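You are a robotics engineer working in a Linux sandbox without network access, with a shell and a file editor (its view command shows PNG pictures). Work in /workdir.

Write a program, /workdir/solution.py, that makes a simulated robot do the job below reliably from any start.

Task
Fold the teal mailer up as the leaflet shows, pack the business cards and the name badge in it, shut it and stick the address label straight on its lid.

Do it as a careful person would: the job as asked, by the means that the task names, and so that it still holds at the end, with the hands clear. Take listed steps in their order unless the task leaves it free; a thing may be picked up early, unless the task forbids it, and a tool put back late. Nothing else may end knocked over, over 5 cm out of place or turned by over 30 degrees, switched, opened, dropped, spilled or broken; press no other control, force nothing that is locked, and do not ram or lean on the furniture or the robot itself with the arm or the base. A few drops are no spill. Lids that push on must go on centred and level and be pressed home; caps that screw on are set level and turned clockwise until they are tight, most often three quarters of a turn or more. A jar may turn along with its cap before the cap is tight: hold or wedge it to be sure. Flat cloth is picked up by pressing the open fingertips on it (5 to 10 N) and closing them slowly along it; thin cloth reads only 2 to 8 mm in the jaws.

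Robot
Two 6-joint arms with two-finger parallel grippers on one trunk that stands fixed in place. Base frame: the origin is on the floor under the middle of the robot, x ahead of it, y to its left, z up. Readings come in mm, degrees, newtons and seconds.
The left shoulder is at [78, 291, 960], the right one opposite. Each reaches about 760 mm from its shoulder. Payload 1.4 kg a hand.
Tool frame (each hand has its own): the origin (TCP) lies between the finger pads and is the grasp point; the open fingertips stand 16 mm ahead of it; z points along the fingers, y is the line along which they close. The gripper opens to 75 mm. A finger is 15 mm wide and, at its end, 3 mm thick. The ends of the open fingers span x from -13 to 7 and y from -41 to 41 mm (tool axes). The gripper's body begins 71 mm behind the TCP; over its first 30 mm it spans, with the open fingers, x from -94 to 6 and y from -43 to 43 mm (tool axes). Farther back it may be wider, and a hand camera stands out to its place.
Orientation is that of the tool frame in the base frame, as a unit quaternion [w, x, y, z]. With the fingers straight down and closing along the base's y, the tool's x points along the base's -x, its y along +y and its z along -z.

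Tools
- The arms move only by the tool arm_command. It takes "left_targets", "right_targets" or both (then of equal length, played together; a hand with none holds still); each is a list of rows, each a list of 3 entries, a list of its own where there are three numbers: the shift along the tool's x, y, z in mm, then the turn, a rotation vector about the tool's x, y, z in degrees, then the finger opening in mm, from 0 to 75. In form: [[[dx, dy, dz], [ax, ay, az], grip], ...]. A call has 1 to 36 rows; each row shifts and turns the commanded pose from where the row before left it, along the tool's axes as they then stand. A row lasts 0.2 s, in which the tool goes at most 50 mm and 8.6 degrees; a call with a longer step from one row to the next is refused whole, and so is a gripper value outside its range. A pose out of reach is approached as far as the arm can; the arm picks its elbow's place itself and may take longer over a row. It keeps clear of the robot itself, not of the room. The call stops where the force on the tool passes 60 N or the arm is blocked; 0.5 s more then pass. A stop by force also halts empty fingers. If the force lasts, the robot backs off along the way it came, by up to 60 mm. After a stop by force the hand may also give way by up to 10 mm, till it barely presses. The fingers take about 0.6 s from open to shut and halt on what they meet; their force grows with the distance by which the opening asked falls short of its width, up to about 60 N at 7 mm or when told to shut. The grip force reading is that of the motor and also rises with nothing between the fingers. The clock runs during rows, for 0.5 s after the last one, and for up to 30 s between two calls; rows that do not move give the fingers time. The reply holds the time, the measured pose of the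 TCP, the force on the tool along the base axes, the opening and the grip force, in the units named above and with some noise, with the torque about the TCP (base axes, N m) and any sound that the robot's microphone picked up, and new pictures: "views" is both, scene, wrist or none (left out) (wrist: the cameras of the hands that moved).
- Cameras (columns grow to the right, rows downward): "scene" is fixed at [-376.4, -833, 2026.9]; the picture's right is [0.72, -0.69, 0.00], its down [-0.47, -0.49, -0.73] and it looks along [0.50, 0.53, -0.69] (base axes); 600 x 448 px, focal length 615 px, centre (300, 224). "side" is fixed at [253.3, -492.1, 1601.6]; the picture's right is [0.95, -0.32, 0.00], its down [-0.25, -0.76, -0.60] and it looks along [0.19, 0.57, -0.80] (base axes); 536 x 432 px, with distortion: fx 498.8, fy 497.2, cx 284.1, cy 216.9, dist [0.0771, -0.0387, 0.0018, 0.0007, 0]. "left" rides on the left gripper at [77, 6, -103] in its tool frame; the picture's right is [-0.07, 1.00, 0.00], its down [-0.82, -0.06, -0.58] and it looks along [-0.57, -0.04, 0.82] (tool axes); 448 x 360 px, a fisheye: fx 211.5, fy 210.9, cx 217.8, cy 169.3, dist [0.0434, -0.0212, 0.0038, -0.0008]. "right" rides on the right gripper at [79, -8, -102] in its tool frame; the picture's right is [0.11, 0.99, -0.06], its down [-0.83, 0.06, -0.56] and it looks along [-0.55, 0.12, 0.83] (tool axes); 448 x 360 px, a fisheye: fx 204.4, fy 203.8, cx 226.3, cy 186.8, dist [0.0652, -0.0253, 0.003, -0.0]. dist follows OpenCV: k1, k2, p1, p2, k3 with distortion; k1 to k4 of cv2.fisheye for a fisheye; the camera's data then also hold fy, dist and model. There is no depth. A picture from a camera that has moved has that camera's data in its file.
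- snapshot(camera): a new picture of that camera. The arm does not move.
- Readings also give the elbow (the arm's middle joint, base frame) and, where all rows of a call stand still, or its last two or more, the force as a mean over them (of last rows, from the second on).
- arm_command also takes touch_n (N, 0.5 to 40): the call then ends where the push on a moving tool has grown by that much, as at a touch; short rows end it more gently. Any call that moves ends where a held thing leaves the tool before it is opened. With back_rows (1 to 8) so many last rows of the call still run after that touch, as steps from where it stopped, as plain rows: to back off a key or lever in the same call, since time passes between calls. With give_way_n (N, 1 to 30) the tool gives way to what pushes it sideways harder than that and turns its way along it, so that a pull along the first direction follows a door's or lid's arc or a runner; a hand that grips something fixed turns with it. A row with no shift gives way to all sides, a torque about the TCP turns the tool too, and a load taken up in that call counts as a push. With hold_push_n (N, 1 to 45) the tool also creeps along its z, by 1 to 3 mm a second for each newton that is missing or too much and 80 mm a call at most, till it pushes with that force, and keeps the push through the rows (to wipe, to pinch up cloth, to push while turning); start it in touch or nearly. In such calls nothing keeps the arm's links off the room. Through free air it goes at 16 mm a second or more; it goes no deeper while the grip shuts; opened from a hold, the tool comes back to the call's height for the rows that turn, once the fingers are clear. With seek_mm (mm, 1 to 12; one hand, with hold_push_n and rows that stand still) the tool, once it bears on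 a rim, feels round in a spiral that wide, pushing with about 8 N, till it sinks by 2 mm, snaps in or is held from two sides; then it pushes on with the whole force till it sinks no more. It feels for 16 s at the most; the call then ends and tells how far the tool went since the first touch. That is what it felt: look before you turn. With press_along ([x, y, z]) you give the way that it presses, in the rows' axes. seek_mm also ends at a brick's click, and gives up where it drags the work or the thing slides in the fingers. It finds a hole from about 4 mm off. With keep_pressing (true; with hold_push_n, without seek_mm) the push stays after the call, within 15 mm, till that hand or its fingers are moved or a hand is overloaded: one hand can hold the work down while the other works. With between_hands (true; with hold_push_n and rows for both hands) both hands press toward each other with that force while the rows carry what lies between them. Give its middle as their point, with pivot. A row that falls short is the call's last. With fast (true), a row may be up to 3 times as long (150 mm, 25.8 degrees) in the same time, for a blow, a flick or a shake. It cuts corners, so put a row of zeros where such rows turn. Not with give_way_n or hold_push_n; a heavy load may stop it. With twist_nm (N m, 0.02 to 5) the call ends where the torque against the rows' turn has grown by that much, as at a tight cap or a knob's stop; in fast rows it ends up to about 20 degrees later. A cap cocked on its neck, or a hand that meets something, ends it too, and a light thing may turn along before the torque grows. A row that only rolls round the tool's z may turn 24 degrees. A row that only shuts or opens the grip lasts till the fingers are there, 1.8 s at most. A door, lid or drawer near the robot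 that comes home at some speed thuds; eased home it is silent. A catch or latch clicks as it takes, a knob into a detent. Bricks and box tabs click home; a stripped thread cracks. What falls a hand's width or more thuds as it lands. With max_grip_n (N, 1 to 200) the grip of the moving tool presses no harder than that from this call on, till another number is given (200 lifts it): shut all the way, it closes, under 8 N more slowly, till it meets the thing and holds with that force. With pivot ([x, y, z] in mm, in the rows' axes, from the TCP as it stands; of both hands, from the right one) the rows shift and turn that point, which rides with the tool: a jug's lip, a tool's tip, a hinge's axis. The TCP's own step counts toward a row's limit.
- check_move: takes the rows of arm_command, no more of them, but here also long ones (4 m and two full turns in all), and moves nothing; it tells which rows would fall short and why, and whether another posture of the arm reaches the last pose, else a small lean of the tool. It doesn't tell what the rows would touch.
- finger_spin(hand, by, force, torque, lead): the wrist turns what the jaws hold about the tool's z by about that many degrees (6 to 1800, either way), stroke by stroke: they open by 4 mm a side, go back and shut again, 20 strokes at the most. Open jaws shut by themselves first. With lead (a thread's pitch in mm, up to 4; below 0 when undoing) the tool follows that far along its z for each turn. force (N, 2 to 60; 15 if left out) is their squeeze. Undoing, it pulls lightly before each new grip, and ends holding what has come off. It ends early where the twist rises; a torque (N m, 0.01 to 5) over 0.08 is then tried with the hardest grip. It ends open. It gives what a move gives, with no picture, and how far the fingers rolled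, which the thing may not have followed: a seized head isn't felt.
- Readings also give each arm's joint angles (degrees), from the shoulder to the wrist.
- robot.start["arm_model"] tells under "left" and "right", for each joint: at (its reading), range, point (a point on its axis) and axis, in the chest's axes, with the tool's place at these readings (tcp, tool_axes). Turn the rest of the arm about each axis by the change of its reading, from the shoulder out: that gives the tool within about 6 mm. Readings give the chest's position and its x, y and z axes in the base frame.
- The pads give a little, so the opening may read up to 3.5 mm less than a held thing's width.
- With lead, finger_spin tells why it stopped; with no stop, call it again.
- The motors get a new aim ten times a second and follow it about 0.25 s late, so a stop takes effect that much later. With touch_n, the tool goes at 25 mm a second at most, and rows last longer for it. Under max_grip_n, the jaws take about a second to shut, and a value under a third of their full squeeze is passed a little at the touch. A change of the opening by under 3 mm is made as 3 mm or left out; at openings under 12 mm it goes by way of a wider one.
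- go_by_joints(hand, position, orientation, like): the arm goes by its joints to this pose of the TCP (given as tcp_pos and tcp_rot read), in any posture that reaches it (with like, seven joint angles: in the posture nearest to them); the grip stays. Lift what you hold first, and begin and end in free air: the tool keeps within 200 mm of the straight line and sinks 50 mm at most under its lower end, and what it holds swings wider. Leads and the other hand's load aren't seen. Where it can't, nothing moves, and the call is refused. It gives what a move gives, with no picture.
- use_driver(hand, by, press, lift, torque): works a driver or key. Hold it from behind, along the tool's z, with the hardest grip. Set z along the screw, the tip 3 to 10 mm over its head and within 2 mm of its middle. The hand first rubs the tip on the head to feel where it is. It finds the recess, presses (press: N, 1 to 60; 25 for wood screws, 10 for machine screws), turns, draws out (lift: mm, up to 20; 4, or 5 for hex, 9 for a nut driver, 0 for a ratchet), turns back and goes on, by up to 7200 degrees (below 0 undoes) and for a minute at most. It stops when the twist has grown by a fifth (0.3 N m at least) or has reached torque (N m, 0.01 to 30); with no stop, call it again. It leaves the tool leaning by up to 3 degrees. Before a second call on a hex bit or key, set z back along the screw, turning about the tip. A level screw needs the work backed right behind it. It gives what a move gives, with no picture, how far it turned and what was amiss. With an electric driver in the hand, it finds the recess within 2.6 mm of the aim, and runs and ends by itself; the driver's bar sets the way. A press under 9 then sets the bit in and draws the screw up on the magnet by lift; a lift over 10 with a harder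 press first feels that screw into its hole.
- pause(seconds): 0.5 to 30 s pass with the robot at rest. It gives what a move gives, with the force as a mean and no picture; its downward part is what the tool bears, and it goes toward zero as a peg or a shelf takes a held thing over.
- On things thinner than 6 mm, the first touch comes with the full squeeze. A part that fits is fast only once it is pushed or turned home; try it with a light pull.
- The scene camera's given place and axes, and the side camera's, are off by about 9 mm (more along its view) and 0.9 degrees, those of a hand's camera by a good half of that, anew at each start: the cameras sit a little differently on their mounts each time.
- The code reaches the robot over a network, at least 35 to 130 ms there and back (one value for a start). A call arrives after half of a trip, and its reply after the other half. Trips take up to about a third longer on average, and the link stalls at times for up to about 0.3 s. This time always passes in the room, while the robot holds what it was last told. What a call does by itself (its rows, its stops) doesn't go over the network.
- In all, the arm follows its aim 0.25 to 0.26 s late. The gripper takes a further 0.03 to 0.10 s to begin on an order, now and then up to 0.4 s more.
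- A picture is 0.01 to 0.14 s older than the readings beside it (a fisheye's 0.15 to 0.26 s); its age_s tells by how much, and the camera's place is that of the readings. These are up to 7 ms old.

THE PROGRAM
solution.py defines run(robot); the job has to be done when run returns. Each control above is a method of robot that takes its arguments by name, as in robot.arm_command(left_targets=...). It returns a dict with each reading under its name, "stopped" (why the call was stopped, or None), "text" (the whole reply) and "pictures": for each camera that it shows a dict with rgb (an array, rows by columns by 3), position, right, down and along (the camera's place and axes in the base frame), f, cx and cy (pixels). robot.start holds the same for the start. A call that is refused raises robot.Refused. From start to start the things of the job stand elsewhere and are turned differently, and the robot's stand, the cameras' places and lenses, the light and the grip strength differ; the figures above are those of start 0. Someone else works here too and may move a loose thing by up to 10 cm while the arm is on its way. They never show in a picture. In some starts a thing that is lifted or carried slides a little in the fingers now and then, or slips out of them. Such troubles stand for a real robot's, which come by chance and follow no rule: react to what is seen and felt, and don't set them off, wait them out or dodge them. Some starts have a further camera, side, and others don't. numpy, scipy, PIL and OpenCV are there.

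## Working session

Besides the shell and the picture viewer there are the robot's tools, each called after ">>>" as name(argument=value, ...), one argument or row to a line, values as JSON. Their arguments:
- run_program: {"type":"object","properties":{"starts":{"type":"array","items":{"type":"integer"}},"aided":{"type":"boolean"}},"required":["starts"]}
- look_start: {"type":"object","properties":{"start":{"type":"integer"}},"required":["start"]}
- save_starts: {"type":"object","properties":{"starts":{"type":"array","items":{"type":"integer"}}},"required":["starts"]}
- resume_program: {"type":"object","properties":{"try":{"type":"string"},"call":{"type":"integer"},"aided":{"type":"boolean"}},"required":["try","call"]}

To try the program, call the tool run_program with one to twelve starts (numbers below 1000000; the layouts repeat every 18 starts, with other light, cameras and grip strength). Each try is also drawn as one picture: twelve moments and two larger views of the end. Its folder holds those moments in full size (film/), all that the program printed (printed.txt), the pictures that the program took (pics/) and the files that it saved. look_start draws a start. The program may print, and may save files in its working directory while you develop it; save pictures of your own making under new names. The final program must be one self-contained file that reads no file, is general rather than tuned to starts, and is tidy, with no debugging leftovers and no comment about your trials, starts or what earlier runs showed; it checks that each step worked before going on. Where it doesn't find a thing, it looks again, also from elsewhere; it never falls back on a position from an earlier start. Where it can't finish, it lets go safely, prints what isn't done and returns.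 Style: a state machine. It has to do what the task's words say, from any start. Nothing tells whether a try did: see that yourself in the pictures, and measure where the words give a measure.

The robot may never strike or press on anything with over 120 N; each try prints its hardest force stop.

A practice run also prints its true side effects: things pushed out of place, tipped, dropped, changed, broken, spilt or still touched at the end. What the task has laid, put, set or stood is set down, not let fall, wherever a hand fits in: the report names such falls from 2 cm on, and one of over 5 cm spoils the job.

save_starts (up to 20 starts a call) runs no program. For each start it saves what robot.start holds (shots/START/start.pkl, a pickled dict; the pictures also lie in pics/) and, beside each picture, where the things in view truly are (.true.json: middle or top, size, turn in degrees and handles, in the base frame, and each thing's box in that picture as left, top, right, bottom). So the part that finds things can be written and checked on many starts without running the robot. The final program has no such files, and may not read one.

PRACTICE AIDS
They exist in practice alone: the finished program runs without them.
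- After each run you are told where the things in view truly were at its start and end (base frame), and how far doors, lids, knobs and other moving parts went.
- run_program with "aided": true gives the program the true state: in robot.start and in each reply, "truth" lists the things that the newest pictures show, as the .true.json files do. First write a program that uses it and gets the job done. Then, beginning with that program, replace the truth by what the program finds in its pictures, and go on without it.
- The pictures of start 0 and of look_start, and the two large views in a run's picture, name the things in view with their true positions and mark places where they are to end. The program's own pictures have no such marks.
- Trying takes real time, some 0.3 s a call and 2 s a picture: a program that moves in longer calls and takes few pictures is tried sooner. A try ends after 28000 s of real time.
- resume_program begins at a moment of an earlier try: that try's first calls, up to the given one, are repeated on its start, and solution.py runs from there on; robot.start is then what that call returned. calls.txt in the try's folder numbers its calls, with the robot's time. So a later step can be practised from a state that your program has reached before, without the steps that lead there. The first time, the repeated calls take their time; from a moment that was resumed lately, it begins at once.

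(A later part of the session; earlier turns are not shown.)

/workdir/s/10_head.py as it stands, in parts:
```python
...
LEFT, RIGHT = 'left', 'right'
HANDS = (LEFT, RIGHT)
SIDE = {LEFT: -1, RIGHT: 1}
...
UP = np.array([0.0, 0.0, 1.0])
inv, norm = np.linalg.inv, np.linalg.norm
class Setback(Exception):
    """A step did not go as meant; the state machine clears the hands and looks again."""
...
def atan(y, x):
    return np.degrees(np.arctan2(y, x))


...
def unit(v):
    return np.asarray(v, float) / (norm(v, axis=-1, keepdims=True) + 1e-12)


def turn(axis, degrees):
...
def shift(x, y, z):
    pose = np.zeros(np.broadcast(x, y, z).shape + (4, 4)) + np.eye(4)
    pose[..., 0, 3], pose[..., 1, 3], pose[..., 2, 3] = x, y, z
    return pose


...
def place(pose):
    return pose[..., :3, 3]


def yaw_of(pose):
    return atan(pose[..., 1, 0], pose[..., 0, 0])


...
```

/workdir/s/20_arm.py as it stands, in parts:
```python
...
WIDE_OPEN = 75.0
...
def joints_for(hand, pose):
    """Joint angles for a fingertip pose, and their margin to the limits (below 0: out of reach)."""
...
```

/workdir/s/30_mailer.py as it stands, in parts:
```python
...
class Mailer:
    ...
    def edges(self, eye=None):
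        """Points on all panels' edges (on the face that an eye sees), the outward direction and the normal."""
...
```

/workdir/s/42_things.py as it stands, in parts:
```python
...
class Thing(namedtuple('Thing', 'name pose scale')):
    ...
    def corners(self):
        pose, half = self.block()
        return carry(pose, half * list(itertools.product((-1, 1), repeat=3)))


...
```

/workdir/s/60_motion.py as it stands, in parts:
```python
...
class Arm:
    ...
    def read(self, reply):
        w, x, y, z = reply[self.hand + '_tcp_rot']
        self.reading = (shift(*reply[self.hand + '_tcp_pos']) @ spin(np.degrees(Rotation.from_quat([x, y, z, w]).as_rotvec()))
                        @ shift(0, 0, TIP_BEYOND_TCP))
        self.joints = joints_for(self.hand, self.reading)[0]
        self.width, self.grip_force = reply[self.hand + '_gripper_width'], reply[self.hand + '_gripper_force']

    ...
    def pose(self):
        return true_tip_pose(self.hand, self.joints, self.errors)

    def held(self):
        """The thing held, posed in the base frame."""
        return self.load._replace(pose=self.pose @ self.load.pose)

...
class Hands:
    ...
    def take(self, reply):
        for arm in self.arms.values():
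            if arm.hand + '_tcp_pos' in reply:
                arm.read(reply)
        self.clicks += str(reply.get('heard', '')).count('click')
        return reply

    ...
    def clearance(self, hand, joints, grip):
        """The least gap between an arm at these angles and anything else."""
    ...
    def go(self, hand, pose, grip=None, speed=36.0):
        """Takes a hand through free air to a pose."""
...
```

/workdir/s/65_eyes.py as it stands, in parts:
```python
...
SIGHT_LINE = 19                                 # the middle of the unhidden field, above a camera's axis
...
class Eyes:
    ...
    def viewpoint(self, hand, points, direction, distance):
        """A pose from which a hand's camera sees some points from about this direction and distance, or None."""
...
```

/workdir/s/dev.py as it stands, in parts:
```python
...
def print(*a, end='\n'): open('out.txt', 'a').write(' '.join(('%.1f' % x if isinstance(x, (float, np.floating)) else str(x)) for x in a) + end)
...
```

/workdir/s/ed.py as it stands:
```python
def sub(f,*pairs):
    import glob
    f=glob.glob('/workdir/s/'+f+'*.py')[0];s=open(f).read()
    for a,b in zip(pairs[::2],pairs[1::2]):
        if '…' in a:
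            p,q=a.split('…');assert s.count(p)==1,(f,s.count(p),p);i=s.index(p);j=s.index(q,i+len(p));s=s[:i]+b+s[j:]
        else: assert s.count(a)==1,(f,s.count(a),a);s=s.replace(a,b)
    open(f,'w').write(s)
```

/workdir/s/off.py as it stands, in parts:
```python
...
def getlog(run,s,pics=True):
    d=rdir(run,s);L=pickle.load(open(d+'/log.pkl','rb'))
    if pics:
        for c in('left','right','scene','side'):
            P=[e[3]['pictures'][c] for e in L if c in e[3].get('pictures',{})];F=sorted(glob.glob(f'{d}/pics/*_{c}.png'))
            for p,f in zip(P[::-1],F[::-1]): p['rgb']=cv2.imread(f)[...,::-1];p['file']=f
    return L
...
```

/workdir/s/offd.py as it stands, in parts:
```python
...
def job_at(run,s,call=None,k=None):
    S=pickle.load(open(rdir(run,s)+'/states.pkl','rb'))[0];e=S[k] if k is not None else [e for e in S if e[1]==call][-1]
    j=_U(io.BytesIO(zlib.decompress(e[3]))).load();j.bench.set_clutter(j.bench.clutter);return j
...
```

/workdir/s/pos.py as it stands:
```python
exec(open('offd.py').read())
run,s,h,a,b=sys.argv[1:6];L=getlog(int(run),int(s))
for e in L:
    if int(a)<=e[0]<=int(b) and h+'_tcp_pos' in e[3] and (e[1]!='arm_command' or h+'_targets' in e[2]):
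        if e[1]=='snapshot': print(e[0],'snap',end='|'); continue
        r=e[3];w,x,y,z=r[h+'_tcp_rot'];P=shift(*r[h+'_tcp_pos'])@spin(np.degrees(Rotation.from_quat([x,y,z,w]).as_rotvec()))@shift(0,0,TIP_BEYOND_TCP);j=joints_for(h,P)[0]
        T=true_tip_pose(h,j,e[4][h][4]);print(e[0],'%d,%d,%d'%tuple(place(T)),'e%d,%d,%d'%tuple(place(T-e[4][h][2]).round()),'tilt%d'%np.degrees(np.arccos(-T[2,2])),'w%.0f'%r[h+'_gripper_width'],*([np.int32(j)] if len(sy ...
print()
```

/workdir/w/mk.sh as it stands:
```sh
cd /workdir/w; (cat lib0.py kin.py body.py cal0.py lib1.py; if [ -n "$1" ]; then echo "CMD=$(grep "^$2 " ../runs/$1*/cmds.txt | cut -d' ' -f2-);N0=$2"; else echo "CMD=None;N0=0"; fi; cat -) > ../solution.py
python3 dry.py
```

```bash
cd /workdir/s; cat 60_motion.py; cat offd.py
```

```text
# -------------------------------------------------------------------------------------- moving

Way = namedtuple('Way', 'pose grip force speed', defaults=(0.0, (0, 0, 0), 12.0))
Way.__doc__ = """A waypoint: fingertip pose, opening, force to exert, and mm a row on the way there."""
ROW_SHIFT, ROW_TURN, CALL_ROWS = 48.0, 8.3, 36
LEAST_GRIP, TOUCHING_GRIP, FULL_GRIP = 0.5, 1, 200      # newtons


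class Arm:
    """One arm: what it was told, what it reads, and how its readings differ from the truth."""

    def __init__(self, hand, reply):
        self.hand = hand
        self.errors = ERROR_MEAN.copy()
        self.white = white_of(reply['pictures'][hand]['rgb'])
        self.load = None                        # the thing held, posed in the fingertips' frame
        self.squeeze = FULL_GRIP                # the most that the jaws may press
        self.adrift = False                     # after a row that fell short, its command is only roughly known
        self.read(reply)
        self.camera = Camera(reply['pictures'][hand])
        self.mount = inv(self.reading) @ self.camera.told_pose
        self.aim = Way(self.pose, WIDE_OPEN)
        self.restart()

    def read(self, reply):
        w, x, y, z = reply[self.hand + '_tcp_rot']
        self.reading = (shift(*reply[self.hand + '_tcp_pos']) @ spin(np.degrees(Rotation.from_quat([x, y, z, w]).as_rotvec()))
                        @ shift(0, 0, TIP_BEYOND_TCP))
        self.joints = joints_for(self.hand, self.reading)[0]
        self.width, self.grip_force = reply[self.hand + '_gripper_width'], reply[self.hand + '_gripper_force']

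    def restart(self, command=None):
        """Takes the measured pose as the commanded one, as the robot does after a stop."""
        self.command = self.reading if command is None else command
        self.wanted, self.lead = self.joints, np.zeros(6)
        self.aim = Way(self.pose, self.aim.grip)

    @property
    def pose(self):
        return true_tip_pose(self.hand, self.joints, self.errors)

    def held(self):
        """The thing held, posed in the base frame."""
        return self.load._replace(pose=self.pose @ self.load.pose)

    def has_lost_item(self):
        return self.load is not None and self.grip_force < LEAST_GRIP

    def joints_to_reach(self, poses):
        """The motor angles at which the fingertips truly are at these poses."""
        joints = joints_for(self.hand, poses)[0]
        for _ in range(3):
            nominal = tip_pose(self.hand, joints) @ inv(true_tip_pose(self.hand, joints, self.errors)) @ poses
            joints = joints_for(self.hand, nominal)[0]
        return joints

    def view(self, picture):
        view = View(picture, self.white)
        view.hand, view.joints, view.reading = self.hand, self.joints, self.reading
        self.correct(view)
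        return view

    def correct(self, view):
        view.pose = true_camera_pose(self.hand, view.joints, view.told_pose, self.errors)

    def spheres(self, joints, grip, berth=False):
        """The spheres that cover the arm and what it holds."""
        centres, radii = body_spheres(self.hand, joints, grip, berth)
        if self.load is None:
            return centres, radii
        return np.concatenate([centres, carry(tip_pose(self.hand, joints), self.load.corners())], -2), np.r_[radii, [10] * 8]

    def commands(self, ways):
        """Poses to command for these row-sized steps, led ahead for friction and for the force."""
        joints = self.joints_to_reach(np.array([way.pose for way in ways]))
        led = pushing_joints(self.hand, joints, [way.force for way in ways])
        for row, wanted in zip(led, joints):
            change = wanted - self.wanted
            self.lead = self.lead + np.clip(np.sign(change) * JOINT_DRAG - self.lead, -np.abs(change), np.abs(change))
            self.wanted = wanted
            row += self.lead
        self.aim = ways[-1]
        return tip_pose(self.hand, np.clip(led, JOINT_LOW + 0.7, JOINT_HIGH - 0.7))

    def force_to_move(self, offset):
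        """The force at the fingertips that makes the soft joints give by this much."""
        frames = link_frames(self.hand, self.joints)
        levers = joint_torques(self.hand, frames, place(frames[6]), np.eye(3))
        return np.linalg.solve(1000 * np.radians(levers / JOINT_STIFFNESS) @ levers.T + np.eye(3), offset)

    def row_toward(self, pose, grip):
        """One row that goes as far toward a commanded pose as a row may, and whether it arrives."""
        tcp = shift(0, 0, -TIP_BEYOND_TCP)
        step = inv(self.command @ tcp) @ pose @ tcp
        offset, rotvec = place(step), rotvec_of(step)
        excess = max(1.0, norm(offset) / ROW_SHIFT, norm(rotvec) / ROW_TURN)
        self.command = self.command @ tcp @ shift(*offset / excess) @ spin(rotvec / excess) @ inv(tcp)
        return [(offset / excess).tolist(), (rotvec / excess).tolist(), float(np.clip(grip, 0, WIDE_OPEN))], excess == 1


def in_rows(starts, plans):
    """Cuts the hands' waypoints into steps of one row each, in step with each other."""
    steps = {hand: [] for hand in plans}
    last = dict(starts)
    for ways in zip(*plans.values()):
        legs = [(last[hand], way) for hand, way in zip(plans, ways)]
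        count = 1
        for a, b in legs:
            distance, angle = apart(a.pose, b.pose)
            count = max(count, distance / b.speed, angle / min(7.5, 0.6 * b.speed), norm(np.subtract(a.force, b.force)) / 3)
        fractions = np.linspace(0, 1, int(np.ceil(count - 1e-6)) + 1)[1:]
        for hand, (a, b) in zip(plans, legs):
            steps[hand] += [Way(pose, b.grip, a.force + part * np.subtract(b.force, a.force))
                            for pose, part in zip(blend(a.pose, b.pose, fractions), fractions)]
            last[hand] = b
    return steps


def row_named(text, count):
    """The index of the row that a reply's text names first."""
    numbers = [int(word) for word in text.split() if word.isdigit()] + [1]
    return min(numbers[0], count) - 1


def lookout(hand, x, y, height):
    out = np.array([x - SHOULDER[hand][X], y - SHOULDER[hand][Y], 0])
    return shift(x, y, height) @ facing(-UP + unit(out) * (norm(out) - 220) / 400, -out)


class Hands:
    """Both arms, moved in true fingertip poses and kept clear of what the bench model holds."""

    def __init__(self, robot, bench):
        self.robot, self.bench = robot, bench
        self.arms = {hand: Arm(hand, robot.start) for hand in HANDS}
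        self.random = np.random.default_rng(0)
        self.clicks = 0

    def __getitem__(self, hand):
        return self.arms[hand]

    def take(self, reply):
        for arm in self.arms.values():
            if arm.hand + '_tcp_pos' in reply:
                arm.read(reply)
        self.clicks += str(reply.get('heard', '')).count('click')
        return reply

    def look(self, hand):
        return self[hand].view(self.take(self.robot.snapshot(camera=hand))['pictures'][hand])

    def wait(self, seconds):
        self.take(self.robot.pause(seconds=seconds))

    def play(self, steps):
        """Sends row-sized steps in one call; tells how many of them were done."""
        sent = {hand: [self[hand].command] for hand in steps}
        commands = {hand: self[hand].commands(ways) for hand, ways in steps.items()}
        rows, origins = {hand: [] for hand in steps}, []
        done = 0
        while done < len(next(iter(steps.values()))) and len(origins) < CALL_ROWS:
            arrived = True
            for hand, ways in steps.items():
                row, there = self[hand].row_toward(commands[hand][done], ways[done].grip)
                rows[hand].append(row)
                sent[hand].append(self[hand].command)
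                arrived &= there
            origins.append(done)
            done += arrived
        try:
            reply = self.take(self.robot.arm_command(max_grip_n=min(self[hand].squeeze for hand in rows),
                                                     **{hand + '_targets': rows[hand] for hand in rows}))
        except self.robot.Refused as refusal:
            for hand in steps:
                self[hand].restart(sent[hand][0])
            raise Setback(f'a move was refused: {refusal}') from refusal
        for hand in HANDS if reply['stopped'] else ():
            self[hand].restart()
        if self[RIGHT].has_lost_item():
            raise Setback(f'the {self[RIGHT].load.name} slipped')
        if reply['stopped']:
            if 'left the tool' not in reply['stopped']:
                raise Setback(reply['stopped'])
            return origins[row_named(reply['stopped'], len(origins))] + 1
        shortfalls = [reply[key] for key in reply if 'out of reach' in key]
        if shortfalls:
            for hand in steps:
                self[hand].restart(sent[hand][row_named(shortfalls[0], len(origins))])
                self[hand].adrift = True
            raise Setback('a pose was out of reach')
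        return done

    def together(self, plans):
        """Moves the hands through their waypoints, of which each has equally many."""
        steps = in_rows({hand: self[hand].aim for hand in plans}, plans)
        while any(steps.values()):
            done = self.play({hand: ways[:CALL_ROWS] for hand, ways in steps.items()})
            steps = {hand: ways[done:] for hand, ways in steps.items()}

    def follow(self, hand, ways):
        self.together({hand: ways})

    def settle(self, hand, tolerance=1.5):
        """Leads the command on, in free air, till the hand has really arrived."""
        arm = self[hand]
        for _ in range(2):
            if apart(arm.pose, arm.aim.pose)[0] < tolerance:
                return
            arm.lead = np.clip(arm.lead + 0.8 * (arm.wanted - arm.joints), -1.5, 1.5)
            self.follow(hand, [arm.aim])

    def press_on(self, hand):
        """Leads a pushing hand on by what it lags behind its aim."""
        arm = self[hand]
        goal, push = arm.aim.pose, unit(arm.aim.force)
        for _ in range(3):
            lag = min(place(goal - arm.pose) @ push, 12)
            if lag < 1.2:
                return
            self.follow(hand, [arm.aim._replace(pose=shift(*lag * push) @ arm.aim.pose, speed=5)])

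    def steer(self, hand, ways, most):
        """Goes from waypoint to waypoint against a light load, adding what force it takes to pass through them."""
        arm = self[hand]
        extra = np.subtract(arm.aim.force, ways[0].force, dtype=float)
        for way in ways:
            for _ in range(3):
                self.follow(hand, [way._replace(force=way.force + extra)])
                lag = place(way.pose - arm.pose)
                extra += arm.force_to_move(lag * max(0, 1 - 1.5 / norm(lag)))
                extra /= max(1, norm(extra) / most)
                if norm(lag) < 4.5:
                    break
            if norm(lag) > 16:
                raise Setback(f'something holds the {hand} hand back')

    def grasp(self, hand, width, force):
        """Closes the jaws on a carton a little farther each time, so as not to dent it, till they can lift it."""
        arm, pose = self[hand], self[hand].aim.pose
        for opening in width - np.arange(0.4, 5.5, 0.4):
            for squeeze in (TOUCHING_GRIP, force):
                arm.squeeze = squeeze
                self.follow(hand, [Way(pose, opening)] * 3)
            LOG('g', arm.width, arm.grip_force)
            if arm.width > width + 3:           # the fingertips drag on the bench
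                pose = shift(0, 0, 1) @ pose
            elif arm.grip_force > 0.45 * force:
                self.follow(hand, [Way(shift(0, 0, 10) @ pose, opening)])
                LOG('grasp', width - opening, arm.width, arm.grip_force)
                if arm.grip_force > 0.4 * force:
                    return
            self.follow(hand, [Way(pose, opening)] + [Way(pose, width + 12)] * 2)
        raise Setback(f'the {hand} hand finds nothing to hold')

    def let_go(self, hand, slack):
        """Halves a hand's push and squeeze without moving it, opens the jaws, and ends the push."""
        arm = self[hand]
        here, opening = arm.pose, min(arm.width + slack, WIDE_OPEN)
        eased = Way(blend(arm.aim.pose, here, [0.55])[0], max(arm.width - 3.2, arm.aim.grip), 0.5 * np.array(arm.aim.force))
        self.follow(hand, [eased] * 2 + [eased._replace(grip=opening)] * 3 + [Way(here, opening)])

    def clearance(self, hand, joints, grip):
        """The least gap between an arm at these angles and anything else."""
        other = self[OTHER[hand]]
        centres, radii = other.spheres(joints_for(other.hand, np.array([other.pose, other.command]))[0], other.width, True)
        obstacle = np.vstack([centres[0], centres[1, BERTH]]), np.r_[radii, radii[BERTH]]
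        return np.concatenate([np.minimum(self.bench.clearance(*self[hand].spheres(part, grip)),
                                          sphere_gap(self[hand].spheres(part, grip, True), obstacle))
                               for part in np.array_split(joints, len(joints) // 200 + 1)])

    def route(self, hand, goal, grip, margin):
        """A clear way through joint space to a pose, as a list of joint angles, or None."""
        ends = np.array([self[hand].aim.pose, goal])
        count = 260
        vias = blend(*ends, np.clip(self.random.uniform(-0.3, 1.3, count), 0, 1))
        vias[:, :3, 3] += (self.random.normal([-20, -30 * SIDE[hand], 70], 70, (count, 3))
                           * self.random.uniform(0.2, 1.6, (count, 1)))
        backed = [pose for d in (25, 60, 110) for end in ends for pose in (shift(0, 0, d) @ end, end @ shift(0, 0, -d))]
        nodes, reach = joints_for(hand, np.concatenate([ends, backed, vias]))
        gaps = self.clearance(hand, nodes, grip)

        def is_clear(joints):
            away = norm(place(tip_pose(hand, joints))[:, None] - place(ends), axis=-1)
            return self.clearance(hand, joints, grip) > np.minimum((gaps[:2] - 3 + 0.2 * away).min(1), margin)

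        nodes = nodes[(is_clear(nodes) & (reach > 7)) | (np.arange(len(nodes)) < 2)]
        tips = place(tip_pose(hand, nodes))
        lengths = norm(tips[:, None] - tips, axis=-1) + 2 * np.abs(nodes[:, None] - nodes).max(-1)
        costs, checked = lengths + 60, set()
        for _ in range(500):
            total, before = csgraph.dijkstra(costs, indices=0, return_predecessors=True)
            if np.isinf(total[1]):
                break
            chain = [1]
            while chain[0]:
                chain.insert(0, before[chain[0]])
            for a, b in zip(chain, chain[1:]):
                if (a, b) not in checked and not is_clear(np.linspace(nodes[a], nodes[b], int(lengths[a, b] / 14) + 3)).all():
                    costs[a, b] = costs[b, a] = np.inf
                    costs[:, [node for node in (a, b) if node > 1]] += 12
                    break
                checked.add((a, b))
            else:
                return nodes[chain]
        return None

    def go(self, hand, pose, grip=None, speed=36.0):
        """Takes a hand through free air to a pose."""
        grip = self[hand].aim.grip if grip is None else grip
        if joints_for(hand, pose)[1] < -3:
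            raise Setback('a pose is out of reach')
        for margin in (22, 12, 6):
            route = self.route(hand, pose, grip, margin)
            if route is not None:
                break
        else:
            raise Setback('there is no clear way')
        poses = tip_pose(hand, np.vstack([np.linspace(a, b, 120) for a, b in zip(route, route[1:])]))
        steps = inv(poses[:-1]) @ poses[1:]
        effort = np.r_[0, np.cumsum(np.maximum(norm(place(steps), axis=1) / speed, norm(rotvec_of(steps), axis=1) / 7.2))]
        paces = np.r_[0.35, 0.7, np.ones(int(effort[-1])), 0.6, 0.3, 0.1]
        marks = np.searchsorted(effort, np.cumsum(paces)[:-1] / paces.sum() * effort[-1])
        self.follow(hand, [Way(step, grip, speed=ROW_SHIFT) for step in list(poses[marks]) + [pose]])

    def park(self, hand):
        self.go(hand, lookout(hand, 300, -380 * SIDE[hand], 1020))

    def realign(self, hand):
        """Gives a hand in free air a known command again, in the usual posture, and parks it."""
        arm = self[hand]
        arm.restart()
        x, y, z, w = Rotation.from_matrix(arm.command[:3, :3]).as_quat()
        try:
            self.take(self.robot.go_by_joints(hand=hand, position=place(arm.command @ shift(0, 0, -TIP_BEYOND_TCP)).tolist(),
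                                              orientation=[w, x, y, z], like=np.insert(arm.joints, 2, 0).tolist()))
        except self.robot.Refused as refusal:
            print(f'the {hand} hand goes on from where it reads: {refusal}')
        arm.adrift = False
        self.park(hand)

    def make_way(self, hand, poses):
        """Parks the other hand if it is in the way of these poses."""
        other = self[OTHER[hand]]
        spheres = self[hand].spheres(joints_for(hand, poses)[0], WIDE_OPEN / 2, True)
        if sphere_gap(spheres, other.spheres(other.joints, other.width, True)).min() < 25:
            self.park(other.hand)


# exec(open('offd.py').read()): modules + dev helpers in one namespace
exec(open('/workdir/s/off.py').read())
_src=open('/workdir/s/dev.py').read();exec(_src[:_src.index("@hook(Job, 'advance')")].replace("def print(","def print_("))
TAP=None
def job_at(run,s,call=None,k=None):
    S=pickle.load(open(rdir(run,s)+'/states.pkl','rb'))[0];e=S[k] if k is not None else [e for e in S if e[1]==call][-1]
    j=_U(io.BytesIO(zlib.decompress(e[3]))).load();j.bench.set_clutter(j.bench.clutter);return j
def why(j,sc,F):
    t,le=j.worker.judge_at_mailer(sc,F);o=[round(float(t)),'site',int(j.site_costs(F[None])[0])]
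    for h,l in le.items():
        P,g=key_ways(sc,h);q,m=joints_for(h,F@P@turn(Y,l));c,r=body_spheres(h,q,g);D=j.bench.distance(c,(MAILER,)+ITEMS)-r;a,b=np.unravel_index(D.argmin(),D.shape);k=m.argmin()
        o+=['|',h[0],'lean',int(l),'margin',int(m.min()),np.int32(q[k]),'gap',int(D.min()),'s%d'%b,np.int32(c[a,b])]
    print(*o)
def cases(pat='*'): return [c for f in sorted(glob.glob(f'/workdir/w/cases/{pat}.pkl'),key=lambda f:int(os.path.basename(f).split('_')[0])) for c in pickle.load(open(f,'rb'))]
def case_views(c):
    V=[]
    for f,lens,pose,white,hand,joints in c['views']:
        rgb=cv2.imread(f)[...,::-1];v=View(dict(lens,rgb=rgb,position=place(pose),along=pose[:3,2],right=pose[:3,0]),white);v.hand=hand;v.joints=joints;v.rgb=rgb;V.append(v)
    return V
def drawn(v,*ms,crop=(40,0,408,250),k=1):
    im=np.uint8(255*(v.colour/1.15).clip(0,1)**.75);im=cv2.resize(im,None,fx=k,fy=k,interpolation=cv2.INTER_CUBIC)
    for m,col in zip(ms,((255,0,0),(255,255,0))):
        for x,y in ((v.project(m.edges()[0])+.5)*k-.5).round().astype(int):
            if 0<=y<im.shape[0] and 0<=x<im.shape[1]: im[y,x]=col
    return im[int(crop[1]*k):int(crop[3]*k),int(crop[0]*k):int(crop[2]*k)]
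def view_at(j,L,n,h):
    for e in L:
        if n-8<=e[0]<=n: j.hands.take(e[3]);r=e[3]
    return j.hands[h].view(r['pictures'][h])
```

```bash
cd /workdir/s; cat 74_worker.py; cat dev.py; cat mk.sh; cat fin.sh; python3 pos.py 136 225 left 608 630; python3 pos.py 136 225 right 614 630
```

```text
# ------------------------------------------------------------------------------ playing scripts

LEANS = np.array([0, -6, 6, -12, 12, -18, 18, -24, 24.0])      # about the line on which the jaws close
NO_LEAN = LEANS[:1]


def key_ways(script, hand):
    """Poses and openings that stand for all of a hand's waypoints."""
    ways = [way for step in script if step.hand == hand for way in step.ways]
    marks = np.array([(way.pose[:3] * [70, 70, 70, 1]).ravel() for way in ways])
    chosen = [0]
    while (gaps := norm(marks[:, None] - marks[chosen], axis=-1).min(1)).max() > 22:
        chosen.append(gaps.argmax())
    return np.array([ways[k].pose for k in chosen]), np.array([ways[k].grip for k in chosen])


def crossing(script, frames):
    """For each frame, the strain of a gripper coming close to the other arm in a script."""
    latest, gaps = {}, np.inf
    for step in script:
        for way in (step.ways[0], step.ways[len(step.ways) // 2], step.ways[-1]):
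            joints = pushing_joints(step.hand, joints_for(step.hand, frames @ way.pose)[0], frames[..., :3, :3] @ way.force)
            centres, radii = body_spheres(step.hand, joints, way.grip, True)
            latest[step.hand] = [(centres[..., part, :], radii[part]) for part in (GRIPPER, BERTH)]
            for (gripper, _), (_, berth) in itertools.permutations(latest.values(), 2):
                gaps = np.minimum(gaps, sphere_gap(gripper, berth))
    return 2 * np.clip(10 - gaps, 0, 10)


class Worker:
    """Judges where a script can be played, and plays it."""

    def __init__(self, hands):
        self.hands, self.bench = hands, hands.bench

    def strains(self, hand, poses, grips, ignoring, frames=None, blocks=()):
        """For each pose: 0 if it is well in reach and clear of everything, else the more the worse."""
        joints, margin = joints_for(hand, poses)
        centres, radii = body_spheres(hand, joints, grips)
        gaps = (self.bench.distance(centres, ignoring) - radii).min(-1)
        above = np.delete(self.bench.above_top(centres) - radii, TIP_SPHERES, -1).min(-1)
        for block in blocks:
            hand_gaps = distance_to_block(carry(inv(frames), centres), *block) - radii
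            gaps = np.minimum(gaps, 7 + np.delete(hand_gaps, TIP_SPHERES, -1).min(-1) / 3)
        return 4 * np.maximum(6 - margin, 0) + 3 * np.maximum(12 - gaps, 0) + 3 * np.maximum(2 - above, 0)

    def judge(self, script, frames, ignoring, leans=NO_LEAN, blocks=()):
        """For each frame, the strain of a script played there, and each hand's best lean."""
        total, best, frames = 0, {}, frames[..., None, :, :]
        for hand in {step.hand for step in script}:
            poses, grips = key_ways(script, hand)
            strains = np.array([self.strains(hand, frames @ poses @ turn(Y, lean), grips, ignoring, frames, blocks).max(-1)
                                + 0.6 * abs(lean) for lean in leans])
            total, best[hand] = total + strains.min(0), leans[strains.argmin(0)]
        return total, best

    def judge_at_mailer(self, script, sites, leans=LEANS):
        """Judges a script in the mailer's frame; a lid that it leaves standing is in the wrists' way."""
        bent = [PANEL[name] for step in script for name in step.folds]
        standing = MOVED_BY[:, PANEL['lid']] & ~MOVED_BY[:, bent].any(1)
        blocks = list(itertools.compress(self.bench.mailer.moved(np.eye(4)).blocks(), standing))
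        strains, best = self.judge(script, sites, self.bench.movable, leans, blocks)
        return strains + crossing(script, sites), best

    def sweeps(self, script, frame, leans):
        """For each hand, the spheres (x, y, z, radius) that cover its arm's way through a script."""
        spheres = {}
        for hand, lean in leans.items():
            poses, grips = key_ways(script, hand)
            centres, radii = body_spheres(hand, joints_for(hand, frame @ poses @ turn(Y, lean))[0], grips)
            spheres[hand] = np.c_[centres.reshape(-1, 3), np.tile(radii, len(poses))]
        return spheres

    def withdraw(self, hand):
        """Lets go of the mailer, if the hand is at it, and draws the fingers out the way they point."""
        arm = self.hands[hand]
        if self.bench.clearance(*arm.spheres(arm.joints, arm.width)) > 20:
            return
        here, opening = arm.pose, min(arm.width + 22, WIDE_OPEN) if arm.width > arm.aim.grip + 0.3 else arm.width
        poses = shift(*(60 * unit(UP * np.c_[[0.3, 0.8, 2, 6]] - here[:3, 2])).T) @ here
        strains = self.strains(hand, poses, opening, (MAILER,) + ITEMS)
        self.hands.follow(hand, [Way(here, arm.aim.grip)] + [Way(here, opening)] * 3 + [Way(poses[strains.argmin()], opening)])

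    def play(self, script, frame, leans=None):
        for step in script:
            lean = turn(Y, leans[step.hand] if leans else 0)
            ways = [way._replace(pose=frame @ way.pose @ lean, force=frame[:3, :3] @ way.force) for way in step.ways]
            if step.routed:
                self.hands.go(step.hand, ways[0].pose, ways[0].grip)
                self.hands.settle(step.hand)
                ways = ways[1:]
            if step.steer:
                self.hands.steer(step.hand, ways, step.steer)
            else:
                self.hands.follow(step.hand, ways)
            if step.firm:
                self.hands.press_on(step.hand)
            if step.width and not step.width[0] < self.hands[step.hand].width < step.width[1]:
                raise Setback(f'the {step.hand} hand does not hold what it should')
            if step.rest:
                self.hands.wait(step.rest)
            self.bench.mailer = self.bench.mailer.folded(step.folds)




# ---- DEV
import pickle, time, traceback, zlib, base64, io, builtins
np.set_printoptions(precision=1, suppress=True, linewidth=200)
def print(*a, end='\n'): open('out.txt', 'a').write(' '.join(('%.1f' % x if isinstance(x, (float, np.floating)) else str(x)) for x in a) + end)
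def LOG(*a): print('   ', *[{k[0]: int(v) for k, v in x.items()} if isinstance(x, dict) else x for x in a])
SHORT = lambda n: ''.join(w[0] for w in n.split()) if ' ' in n else n[:2].replace('li', 'LID')
TN = {'front': 'front wall', 'back': 'back wall', 'lid': 'lid', 'flap': 'tuck flap'}
for _s in HANDS: TN.update({f'{_s} {a}': f'{_s} {b}' for a, b in (('front ear',) * 2, ('back ear',) * 2, ('wing', 'lid wing'), ('outer', 'outer wall'), ('top', 'wall top'), ('inner', 'inner wall'))})
TN = {k: 'teal mailer ' + v for k, v in TN.items()}; TN['floor'] = 'teal mailer'
TC = {'floor': (0, 0), 'lid': (0, 166.7), 'flap': (0, 246.5), 'back': (0, 83.9), 'front': (0, -83.9)}
for _s in HANDS: TC.update({f'{_s} {n}': (SIDE[_s] * x, y) for n, (x, y) in {'wing': (114.2, 168.2), 'back ear': (122.6, 82.4), 'front ear': (122.6, -82.4), 'outer': (129.8, 0), 'top': (161.2, 0), 'inner': (192, 0)}.items()})
def true_mailer(T, fresh, old=None):
    ang = np.array([T[TN[n]].get('now', 0) if TN[n] in fresh or (old is None and TN[n] in T) else (0 if old is None else old[n]) for n in PANEL], float)
    m = Mailer(np.eye(4), ang); N = [n for n in PANEL if TN[n] in fresh and all(TN[PANELS[k].name] in fresh for k in hangs_on(PANEL[n]))]
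    f = T['teal mailer']
    for n in PANEL:
        kids = [k for k in PANEL if k != n and MOVED_BY[PANEL[k], PANEL[n]] and TN[k] in fresh]
        if kids and TN[n] not in fresh and 'teal mailer' in fresh:
            p = m.moved(shift(*f['centre']) @ turn(Z, f['yaw']))
            ang[PANEL[n]] = min(range(0, 120, 2), key=lambda a: sum(norm(place(p.folded({n: a}).frames[PANEL[k]] @ shift(*TC[k], 0)) - T[TN[k]]['centre']) for k in kids))
    if len(N) < 4: return Mailer(shift(*f['centre']) @ turn(Z, f['yaw']), ang)
    A = np.array([place(m.frames[PANEL[n]] @ shift(*TC[n], 0)) for n in N]); B = np.array([T[TN[n]]['centre'] for n in N])
    R = turn(Z, np.degrees(np.angle((((B - B.mean(0))[:, :2] @ [1, 1j]) * ((A - A.mean(0))[:, :2] @ [1, 1j]).conj()).sum())))
    return Mailer(shift(*B.mean(0)) @ R @ shift(*-A.mean(0)), ang)
def brief(m, g=None): return '%d,%d,%d/%.0f ' % (*place(m.pose).round(), yaw_of(m.pose)) + ' '.join('%s=%.0f' % (SHORT(n), m[n]) for n in PANEL if (abs(m[n]) > 2.5 if g is None else abs(m[n] - g.get(n, 0)) > 3.5 and not g.update({n: m[n]})))
class Tap:
    def __init__(s, r): s.r = r; s.start = r.start; s.Refused = r.Refused; s.n = 0; s.t = 0; s.log = []; s.T = {}; s.age = {}; s.states = []; s.tracks = []; s.note('start', {}, r.start)
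    def note(s, name, k, r):
        for t in r.get('truth', []):
            o = s.T.get(t['name'])
            if o and 'mailer' not in t['name'] and 'slat' not in t['name'] and t['name'] not in JOB.bench.packed and JOB.hands[RIGHT].load is None and norm(np.subtract(o['centre'], t['centre'])[:2]) > 8: print('   ~#%d' % s.n, t['name'], np.int32(t['centre']), int(t.get('yaw', 0)), t.get('tilt'))
            s.T[t['name']] = t; s.age[t['name']] = s.n
        s.t = r['time_s'] if 'time_s' in r else s.t
        j = globals().get('JOB')
        s.log.append((s.n, name, k, {a: ({c: {u: v for u, v in p.items() if u != 'rgb'} for c, p in b.items()} if a == 'pictures' else b) for a, b in r.items() if a != 'text'},
                      j and {h: (j.hands[h].command, j.hands[h].wanted, j.hands[h].aim.pose, j.hands[h].aim.force, j.hands[h].errors) for h in HANDS}))
        ex = [f'{a}: {r[a]}'.split('; the comm')[0].replace('stopped: stopped in', 'stop')[:110] for a in r if (a not in s.start or a == 'stopped') and not a.startswith(('stopped ', 'stops ')) and r[a] is not None and not any(w in a for w in ('allow', 'mean', 'truth', 'taken'))]
        if ex: print('   !#%d' % s.n, *ex)
    def fresh(s, n): return {k for k, a in s.age.items() if a >= n}
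    def __getattr__(s, name):
        def call(**k):
            if name == 'arm_command' and globals().get('FILM'): k['views'] = 'scene'
            r = getattr(s.r, name)(**k); s.n += 1; s.note(name, k, r); return r
        return call
class _P(pickle.Pickler):
    def persistent_id(s, o):
        if isinstance(o, Tap): return 'TAP'
        if isinstance(o, type) and globals().get(o.__name__) is o and o.__name__ != 'Counter': return o.__name__
class _U(pickle.Unpickler):
    def persistent_load(s, n): return globals()[n]
def dump_job(j):
    d = j.bench.distances; j.bench.distances = None; f = io.BytesIO(); _P(f).dump(j); j.bench.distances = d; return zlib.compress(f.getvalue())
def load_job(b):
    j = _U(io.BytesIO(zlib.decompress(b))).load(); j.bench.set_clutter(j.bench.clutter)
    f = Job(type('R', (), {'start': dict(TAP.start, pictures={h: dict(rgb=np.random.rand(30, 30, 3), f=1, fy=1, cx=1, cy=1, dist=[0], position=[0, 0, 0], along=[0, 0, 1], right=[1, 0, 0]) for h in HANDS})}))
    for get in (lambda j: j, lambda j: j.bench, lambda j: j.hands, lambda j: j.eyes, lambda j: j.worker, lambda j: j.hands[LEFT], lambda j: j.hands[RIGHT]):
        for k, v in vars(get(f)).items(): vars(get(j)).setdefault(k, v)
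    return j
def save(): pickle.dump(TAP.log, open('log.pkl', 'wb')); pickle.dump((TAP.states, TAP.tracks), open('states.pkl', 'wb'))
def hook(cls, name):
    def deco(f): old = getattr(cls, name); setattr(cls, name, lambda s, *a, **k: f(old, s, *a, **k))
    return deco
@hook(Job, 'advance')
def _(old, s):
    TAP.states.append((TAP.t, TAP.n, s.state, dump_job(s))); print('#%d t%.0f' % (TAP.n, TAP.t), s.state)
    if s.state == STOP or len(TAP.states) > LIMIT: raise SystemExit
    old(s)
@hook(Hands, 'look')
def _(old, s, hand): v = old(s, hand); v.n = TAP.n; return v
@hook(Eyes, 'survey')
def _(old, s):
    old(s); s.G = s.bench.mailer.pose @ inv(true_mailer(TAP.T, TAP.fresh(0)).pose) if TAP.T else None
    LOG('M', brief(s.bench.mailer), 'edge', place(s.bench.corner), yaw_of(s.bench.corner))
@hook(Eyes, 'track')
def _(old, s, views, unsure):
    g = s.bench.mailer; t = None
    if TAP.T and s.G is not None: t = true_mailer(TAP.T, TAP.fresh(min(v.n for v in views)), g); t = t.moved(s.G @ t.pose); LOG('T', brief(t, SHOWN))
    TAP.tracks.append(([v.n for v in views], list(unsure), (g.pose, g.angles), t and (t.pose, t.angles), JOB.state))
    if USE_TRUTH: return 0, t.moved(shift(0, 0, s.bench.height + 1.1 - t.pose[2, 3]) @ t.pose)
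    e, m = old(s, views, unsure)
    if t is None: LOG('M', brief(m, SHOWN), *['?%.2f' % e] * int(e > 0.04))
    else:
        d = np.r_[place(m.pose - t.pose)[:2], wrap(yaw_of(m.pose) - yaw_of(t.pose))]; bad = ['%s=%d' % (SHORT(n), m[n]) for n in PANEL if abs(m[n] - t[n]) > (5 if n in unsure or n in ('front', 'back', 'lid') else 16) and 'top' not in n and 'inner' not in n]
        if bad or norm(d[:2]) > 3.5 or abs(d[2]) > 1.2 or e > 0.04: LOG('M', d, '?%.2f' % e, *bad)
    return e, m
@hook(Worker, 'play')
def _(old, s, script, frame, leans=None):
    on = VERBOSE and (VERBOSE == 1 or JOB.state in VERBOSE)
    if on and CHUNK and (not CHUNK_IF or eval(CHUNK_IF)): script = [st._replace(ways=st.ways[k:k + CHUNK], routed=st.routed and k == 0, **({} if k + CHUNK >= len(st.ways) else dict(width=None, rest=0, folds={}))) for st in script for k in range(0, len(st.ways), CHUNK)]
    for st in script:
        try: old(s, [st._replace(rest=0)], frame, leans)
        finally:
            a = s.hands[st.hand]; o = ''
            if on:
                n = TAP.n + 1
                for c in CAMS: TAP.snapshot(camera={'own': st.hand, 'other': OTHER[st.hand]}.get(c, c))
                if TAP.T:
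                    f = TAP.T['teal mailer']
                    o = 'M%d,%d/%d/%d ' % (*carry(inv(s.bench.mailer.pose) @ JOB.eyes.G, [f['centre']])[0, :2].round(), round(wrap(f['yaw'] + yaw_of(JOB.eyes.G) - yaw_of(s.bench.mailer.pose))), f['tilt']) + ' '.join('%s=%.0f' % (SHORT(k), TAP.T[TN[k]]['now']) for k in PANEL if k != 'floor' and TN[k] in TAP.fresh(n) and abs(TAP.T[TN[k]]['now'] - s.bench.mailer[k]) > 3)
                print('     .%d' % TAP.n, st.hand[0], 'e%d,%d,%d' % tuple((place(a.pose - a.aim.pose) @ frame[:3, :3]).round()), 'w%.1f' % a.width, 'F%.1f,%.1f,%.1f' % tuple(a.aim.force @ frame[:3, :3]) * bool(st.steer), o)
        if st.rest: s.hands.wait(st.rest)
SHOWN = {}; CHUNK = 0; CHUNK_IF = ''; CAMS = ('scene',)
RESUME = []; PATCH = ''; STOP = None; LIMIT = 999; USE_TRUTH = False; VERBOSE = 0
def run(robot):
    global TAP, JOB
    TAP = Tap(robot); t0 = time.time()
    try:
        if RESUME:
            TAP.t, TAP.n, _, b = min(RESUME, key=lambda r: abs(r[0] - robot.start['time_s'])); JOB = load_job(b); JOB.visits.clear(); exec(PATCH, globals())
        else: JOB = Job(TAP)
        JOB.run()
    except SystemExit: pass
    except Exception: print('\n'.join(l for l in traceback.format_exc(-3).split('\n') if '^^' not in l and '~~' not in l))
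    print('#%d t%.0f real %.0f cpu %.0f MB %d' % (TAP.n, TAP.t, time.time() - t0, time.process_time(), __import__('resource').getrusage(0).ru_maxrss / 1024))
    save()
# mk.sh "python settings" [rundir call]...
cd /workdir/s; cat [0-9]*.py dev.py > ../solution.py; echo "$1" >> ../solution.py; shift
while [ -n "$1" ]; do python3 -c "
import pickle,glob
S=pickle.load(open(glob.glob('/workdir/runs/$1')[0]+'/states.pkl','rb'))[0];print('RESUME +=',[[s for s in S if s[1]==$2][-1]])" >> ../solution.py; shift 2; done
python3 und.py
cd /workdir/s; cat [0-9]*.py | grep -v '^ *LOG(' > ../solution.py; python3 und.py; python3 -m pyflakes ../solution.py 2>/dev/null; wc ../solution.py
608 563,464,884 e0,1,1 tilt23 w75|610 519,416,842 e0,2,-1 tilt59 w26|611 515,412,831 e-2,4,-1 tilt59 w26|612 516,408,831 e-1,-1,-1 tilt59 w26|613 517,408,831 e0,0,0 tilt59 w26|614 555,415,818 e0,0,0 tilt60 w23|615 561,416,903 e-1,3,0 tilt59 w0|617 433,85,866 e0,4,-2 tilt71 w0|618 433,81,867 e0,0,-1 tilt71 w0|621 433,80,866 e0,2,-2 tilt71 w0|622 433,78,869 e0,-1,1 tilt71 w0|623 433,78,867 e0,-1,0 tilt71 w0|624 563,415,883 e1,2,0 tilt71 w0|625 563,414,883 e1,2,1 tilt71 w0|626 563,413,883 e1,0,1 tilt72 w0|627 556,417,826 e2,2,2 tilt68 w0|628 485,404,850 e0,1,-3 tilt67 w12|629 299,379,1020 e0,-1,1 tilt4 w12|
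619 456,-8,840 e0,-2,-2 tilt62 w75|630 297,-381,1017 e-2,-1,-3 tilt4 w75|
```

```bash
cd /workdir/s; cat > /tmp/a.py <<'E'
exec(open('offd.py').read())
L=getlog(136,225)
j=job_at(136,225,618)
for e in L:
    if 605<=e[0]<=618: j.hands.take(e[3])
m=j.mailer
print(place(m.pose), yaw_of(m.pose))
for h in HANDS: print(h, place(j.hands[h].pose), j.hands[h].pose[:3,2], j.hands[h].joints)
hand=RIGHT; arm=j.hands[hand]; random=np.random.default_rng(1)
points=m.edges()[0][::10]
distance=150+0.28*norm(np.ptp(points,axis=0)); print(distance)
for direction in [(-0.35,-0.7*SIDE[hand],1),(0,-1,1),(0,-0.3,1)]:
  for dist in (distance,distance+50,distance+100):
    count=3000
    toward = unit(unit(direction) + random.normal(0, 0.3, (count, 3)) * random.uniform(0, 1.6, (count, 1)))
    ranges = dist * random.uniform(0.92, 1.35, count)
    cameras = (shift(*((points.min(0) + points.max(0)) / 2 + toward * ranges[:, None]).T)
               @ turn(Z, atan(toward[:, Y], toward[:, X])) @ turn(Y, 180 + np.degrees(np.arccos(toward[:, Z])))
               @ turn(Z, random.uniform(0, 360, count)) @ turn(X, -SIGHT_LINE))
    poses = cameras @ inv(arm.mount)
    joints, margin = joints_for(hand, poses)
    c=j.hands.clearance(hand,joints,WIDE_OPEN)
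    print(direction,int(dist),(margin>8).sum(),(c>32).sum(),((margin>8)&(c>32)).sum(), c[margin>8].max())
print(SIDE)
E
python3 /tmp/a.py; cat /workdir/runs/136_start225/calls.txt | sed -n 614,632p | cut -c1-150; grep -n "def body_spheres" -A32 20_arm.py
```

```text
[452.8 117.1 743.2] -91.3177247051428
left [433.3  81.1 867.5] [ 0.8  0.5 -0.3] [ 55.7  42.2 100.9  16.3 164.6 -18. ]
right [ 295.4 -381.5 1018.1] [ 0.1 -0.  -1. ] [-18.4   2.7  89.   83.3  90.7   2.1]
218.15588241750856
(-0.35, -0.7, 1) 218 1193 1 1 35.368222471122394
(-0.35, -0.7, 1) 268 1274 19 3 45.52541715274741
(-0.35, -0.7, 1) 318 1324 170 38 70.52043657215448
(0, -1, 1) 218 913 0 0 29.08722144479225
(0, -1, 1) 268 969 77 16 56.5465916046403
(0, -1, 1) 318 893 433 82 72.6103518430428
(0, -0.3, 1) 218 429 1 0 19.914955615576474
(0, -0.3, 1) 268 405 43 1 46.44046947866326
(0, -0.3, 1) 318 420 220 24 56.13607251157781
{'left': -1, 'right': 1}
614 1495.4 s arm_command
615 1501.0 s arm_command
616 1501.1 s snapshot
617 1505.2 s arm_command
618 1506.0 s arm_command
619 1511.8 s arm_command
620 1511.9 s snapshot
621 1514.1 s arm_command
622 1514.9 s arm_command
623 1515.7 s arm_command
624 1521.0 s arm_command
625 1521.8 s arm_command
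626 1522.6 s arm_command
627 1525.8 s arm_command
628 1529.2 s arm_command
629 1533.8 s arm_command
630 1538.1 s arm_command
101:def body_spheres(hand, joints, grip, berth=False):
102-    """Centres (..., n, 3) and radii (n) of the spheres that cover an arm, fingers first."""
103-    frames = link_frames(hand, joints)
104-    tip, half = frames[..., 6, :, :], np.asarray(grip) / 2
105-    parts = [(tip @ shift(0, half, 0), FINGER_SPHERES), (tip @ shift(0, -half, 0), FINGER_SPHERES * [1, -1, 1, 1]),
106-             (tip, HAND_SPHERES)] + [(frames[..., link, :, :], balls) for link, balls in LINK_SPHERES.items()]
107-    if berth:
108-        parts += [(frames[..., link, :, :], balls) for link, balls in BERTH_SPHERES.items()]
109-    return (np.concatenate([carry(frame, balls[:, :3]) for frame, balls in parts], -2),
110-            np.concatenate([balls[:, 3] for _, balls in parts]))
111-
112-
113-def sphere_gap(first, second):
114-    """The least gap between two sets of spheres."""
115-    (a, a_radii), (b, b_radii) = first, second
116-    squares = (a * a).sum(-1)[..., None] + (b * b).sum(-1)[..., None, :] - 2 * a @ np.swapaxes(b, -1, -2)
117-    return (np.sqrt(np.maximum(squares, 0)) - a_radii[:, None] - b_radii).min((-1, -2))
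118-
119-
```

```bash
cd /workdir/s; cat > /tmp/e.py <<'E'
from ed import sub
sub('65', """        pose = self.viewpoint(hand, points, direction, distance)
        if pose is None:
            raise Setback('there is no place to look from')
        self.hands.go(hand, pose, WIDE_OPEN)
""", """        \"\"\"Points a hand's camera at some points, from farther off where there is no room at this distance.\"\"\"
        for farther in (1, 1.3, 1.6, 2):
            pose = self.viewpoint(hand, points, direction, farther * distance)
            if pose is not None:
                self.hands.go(hand, pose, WIDE_OPEN)
                return
        raise Setback('there is no place to look from')
""", "for distance in (200, 240, 220, 270, 250):", "for distance in (200, 240, 220, 270, 250, 300, 330):")
E
PYTHONPATH=. python3 /tmp/e.py
cat > /tmp/a.py <<'E'
exec(open('offd.py').read())
L=getlog(136,225)
j=job_at(136,225,618)
for e in L:
    if 605<=e[0]<=618: j.hands.take(e[3])
label=j.hands[LEFT].held();hand=RIGHT
for distance in (200, 240, 220, 270, 250,300,330):
    pose = j.eyes.viewpoint(hand, label.corners(), UP + 0.3 * (label.pose[:3, 2] - [0, SIDE[hand], 0]), distance)
    print(distance, None if pose is None else (unit(place(pose @ j.hands[hand].mount - label.pose)) @ label.pose[:3, 2], norm(place(pose @ j.hands[hand].mount - label.pose))))
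E
python3 /tmp/a.py; sh mk.sh "VERBOSE=0" 136_start225 616
```

```text
200 (np.float64(0.8158847361177096), np.float64(264.6752253394352))
240 (np.float64(0.7966985304632507), np.float64(286.8839927807694))
220 (np.float64(0.7996789303977795), np.float64(290.9088885508653))
270 (np.float64(0.7715948079315291), np.float64(316.47791428783745))
250 (np.float64(0.8272579389989785), np.float64(261.9681663658255))
300 (np.float64(0.7846458671705279), np.float64(301.14635380244937))
330 (np.float64(0.7410566689862114), np.float64(323.2666418770546))
```

>>> resume_program(
  try="136_start225",
  call=616,
)

```text
start 225: the program ran to its end; ended at 1616 s after 45 calls; force stops 0; side effects: none; picture: runs/137_start225/film.png
truly, at the start (base frame, mm): teal mailer middle [445.0, 104.0, 743.0], turned -92.0 degrees; business cards middle [576.0, -151.0, 751.0], turned 20.0 degrees; teal mailer inside top [449.0, 104.0, 744.0], turned -92.0 degrees; name badge middle [704.0, -105.0, 750.0], turned -92.0 degrees; address label middle [589.0, 427.0, 818.0], turned -109.0 degrees; teal mailer left front ear middle [367.0, 230.0, 743.0], turned to -0.0 degrees (shut 90.0, open 0.0); teal mailer front wall middle [361.0, 108.0, 743.0], turned to 0.0 degrees (shut 90.0, open 0.0); teal mailer left outer wall middle [450.0, 234.0, 743.0], turned to 0.0 degrees (shut 90.0, open 0.0); teal mailer left wall top middle [451.0, 266.0, 743.0], turned to 0.0 degrees (shut 90.0, open 0.0); teal mailer left inner wall middle [452.0, 296.0, 743.0], turned to 0.0 degrees (shut 90.0, open 0.0); teal mailer left back ear middle [532.0, 224.0, 743.0], turned to 0.0 degrees (shut 90.0, open 0.0); teal mailer back wall middle [529.0, 101.0, 743.0], turned to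 -0.0 degrees (shut 90.0, open 0.0); teal mailer right front ear middle [358.0, -15.0, 743.0], turned to -0.0 degrees (shut 90.0, open 0.0); teal mailer right outer wall middle [440.0, -25.0, 743.0], turned to 0.0 degrees (shut 90.0, open 0.0); teal mailer left lid wing middle [617.0, 212.0, 743.0], turned to 0.0 degrees (shut 90.0, open 0.0); teal mailer right wall top middle [439.0, -57.0, 743.0], turned to 0.0 degrees (shut 90.0, open 0.0)
truly, at the end (base frame, mm): teal mailer middle [459.0, 119.0, 743.0], turned -91.0 degrees; business cards middle [469.0, 82.0, 753.0], turned -1.0 degrees; teal mailer inside top [463.0, 119.0, 744.0], turned -91.0 degrees; name badge middle [473.0, 155.0, 752.0], turned 179.0 degrees; address label middle [456.0, 99.0, 800.0], turned -94.0 degrees; teal mailer left wall top middle [461.0, 218.0, 801.0], turned to 96.3 degrees (shut 90.0, open 0.0); teal mailer left front ear middle [430.0, 219.0, 771.0], turned to 89.5 degrees (shut 90.0, open 0.0); teal mailer left outer wall middle [461.0, 220.0, 772.0], turned to 89.6 degrees (shut 90.0, open 0.0); teal mailer left lid wing middle [460.0, 207.0, 778.0], turned to 102.9 degrees (shut 90.0, open 0.0); teal mailer left inner wall middle [461.0, 215.0, 772.0], turned to 83.3 degrees (shut 90.0, open 0.0); teal mailer left back ear middle [491.0, 217.0, 770.0], turned to 89.5 degrees (shut 90.0, open 0.0); name slat middle [558.0, -371.0, 758.0], turned -78.0 degrees; teal mailer front wall middle [403.0, 121.0, 772.0], turned to 89.3 degrees (shut 90.0, open 0.0); teal mailer tuck flap middle [405.0, 121.0, 771.0], turned to 88.4 degrees (shut 90.0, open 0.0); teal mailer lid middle [459.0, 119.0, 799.0], turned to 91.1 degrees (shut 90.0, open 0.0); name slat middle [593.0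, -363.0, 758.0], turned -78.0 degrees
truly, parts that move: teal mailer left front ear turns from 90 (shut) to 0 (open) degrees: -0 at the start, -21.5 to 149.3 on the way, 89.5 at the end; teal mailer front wall turns from 90 (shut) to 0 (open) degrees: 0 at the start, 0 to 146.8 on the way, 89.3 at the end; teal mailer left outer wall turns from 90 (shut) to 0 (open) degrees: 0 at the start, 0 to 90.5 on the way, 89.6 at the end; teal mailer left wall top turns from 90 (shut) to 0 (open) degrees: 0 at the start, -0.2 to 103.3 on the way, 96.3 at the end; teal mailer left inner wall turns from 90 (shut) to 0 (open) degrees: 0 at the start, 0 to 103.7 on the way, 83.3 at the end; teal mailer left back ear turns from 90 (shut) to 0 (open) degrees: 0 at the start, -25.3 to 151.6 on the way, 89.5 at the end; teal mailer back wall turns from 90 (shut) to 0 (open) degrees: -0 at the start, -0 to 150.7 on the way, 91.1 at the end; teal mailer right front ear turns from 90 (shut) to 0 (open) degrees: -0 at the start, -21.5 to 167.7 on the way, 89.5 at the end
```

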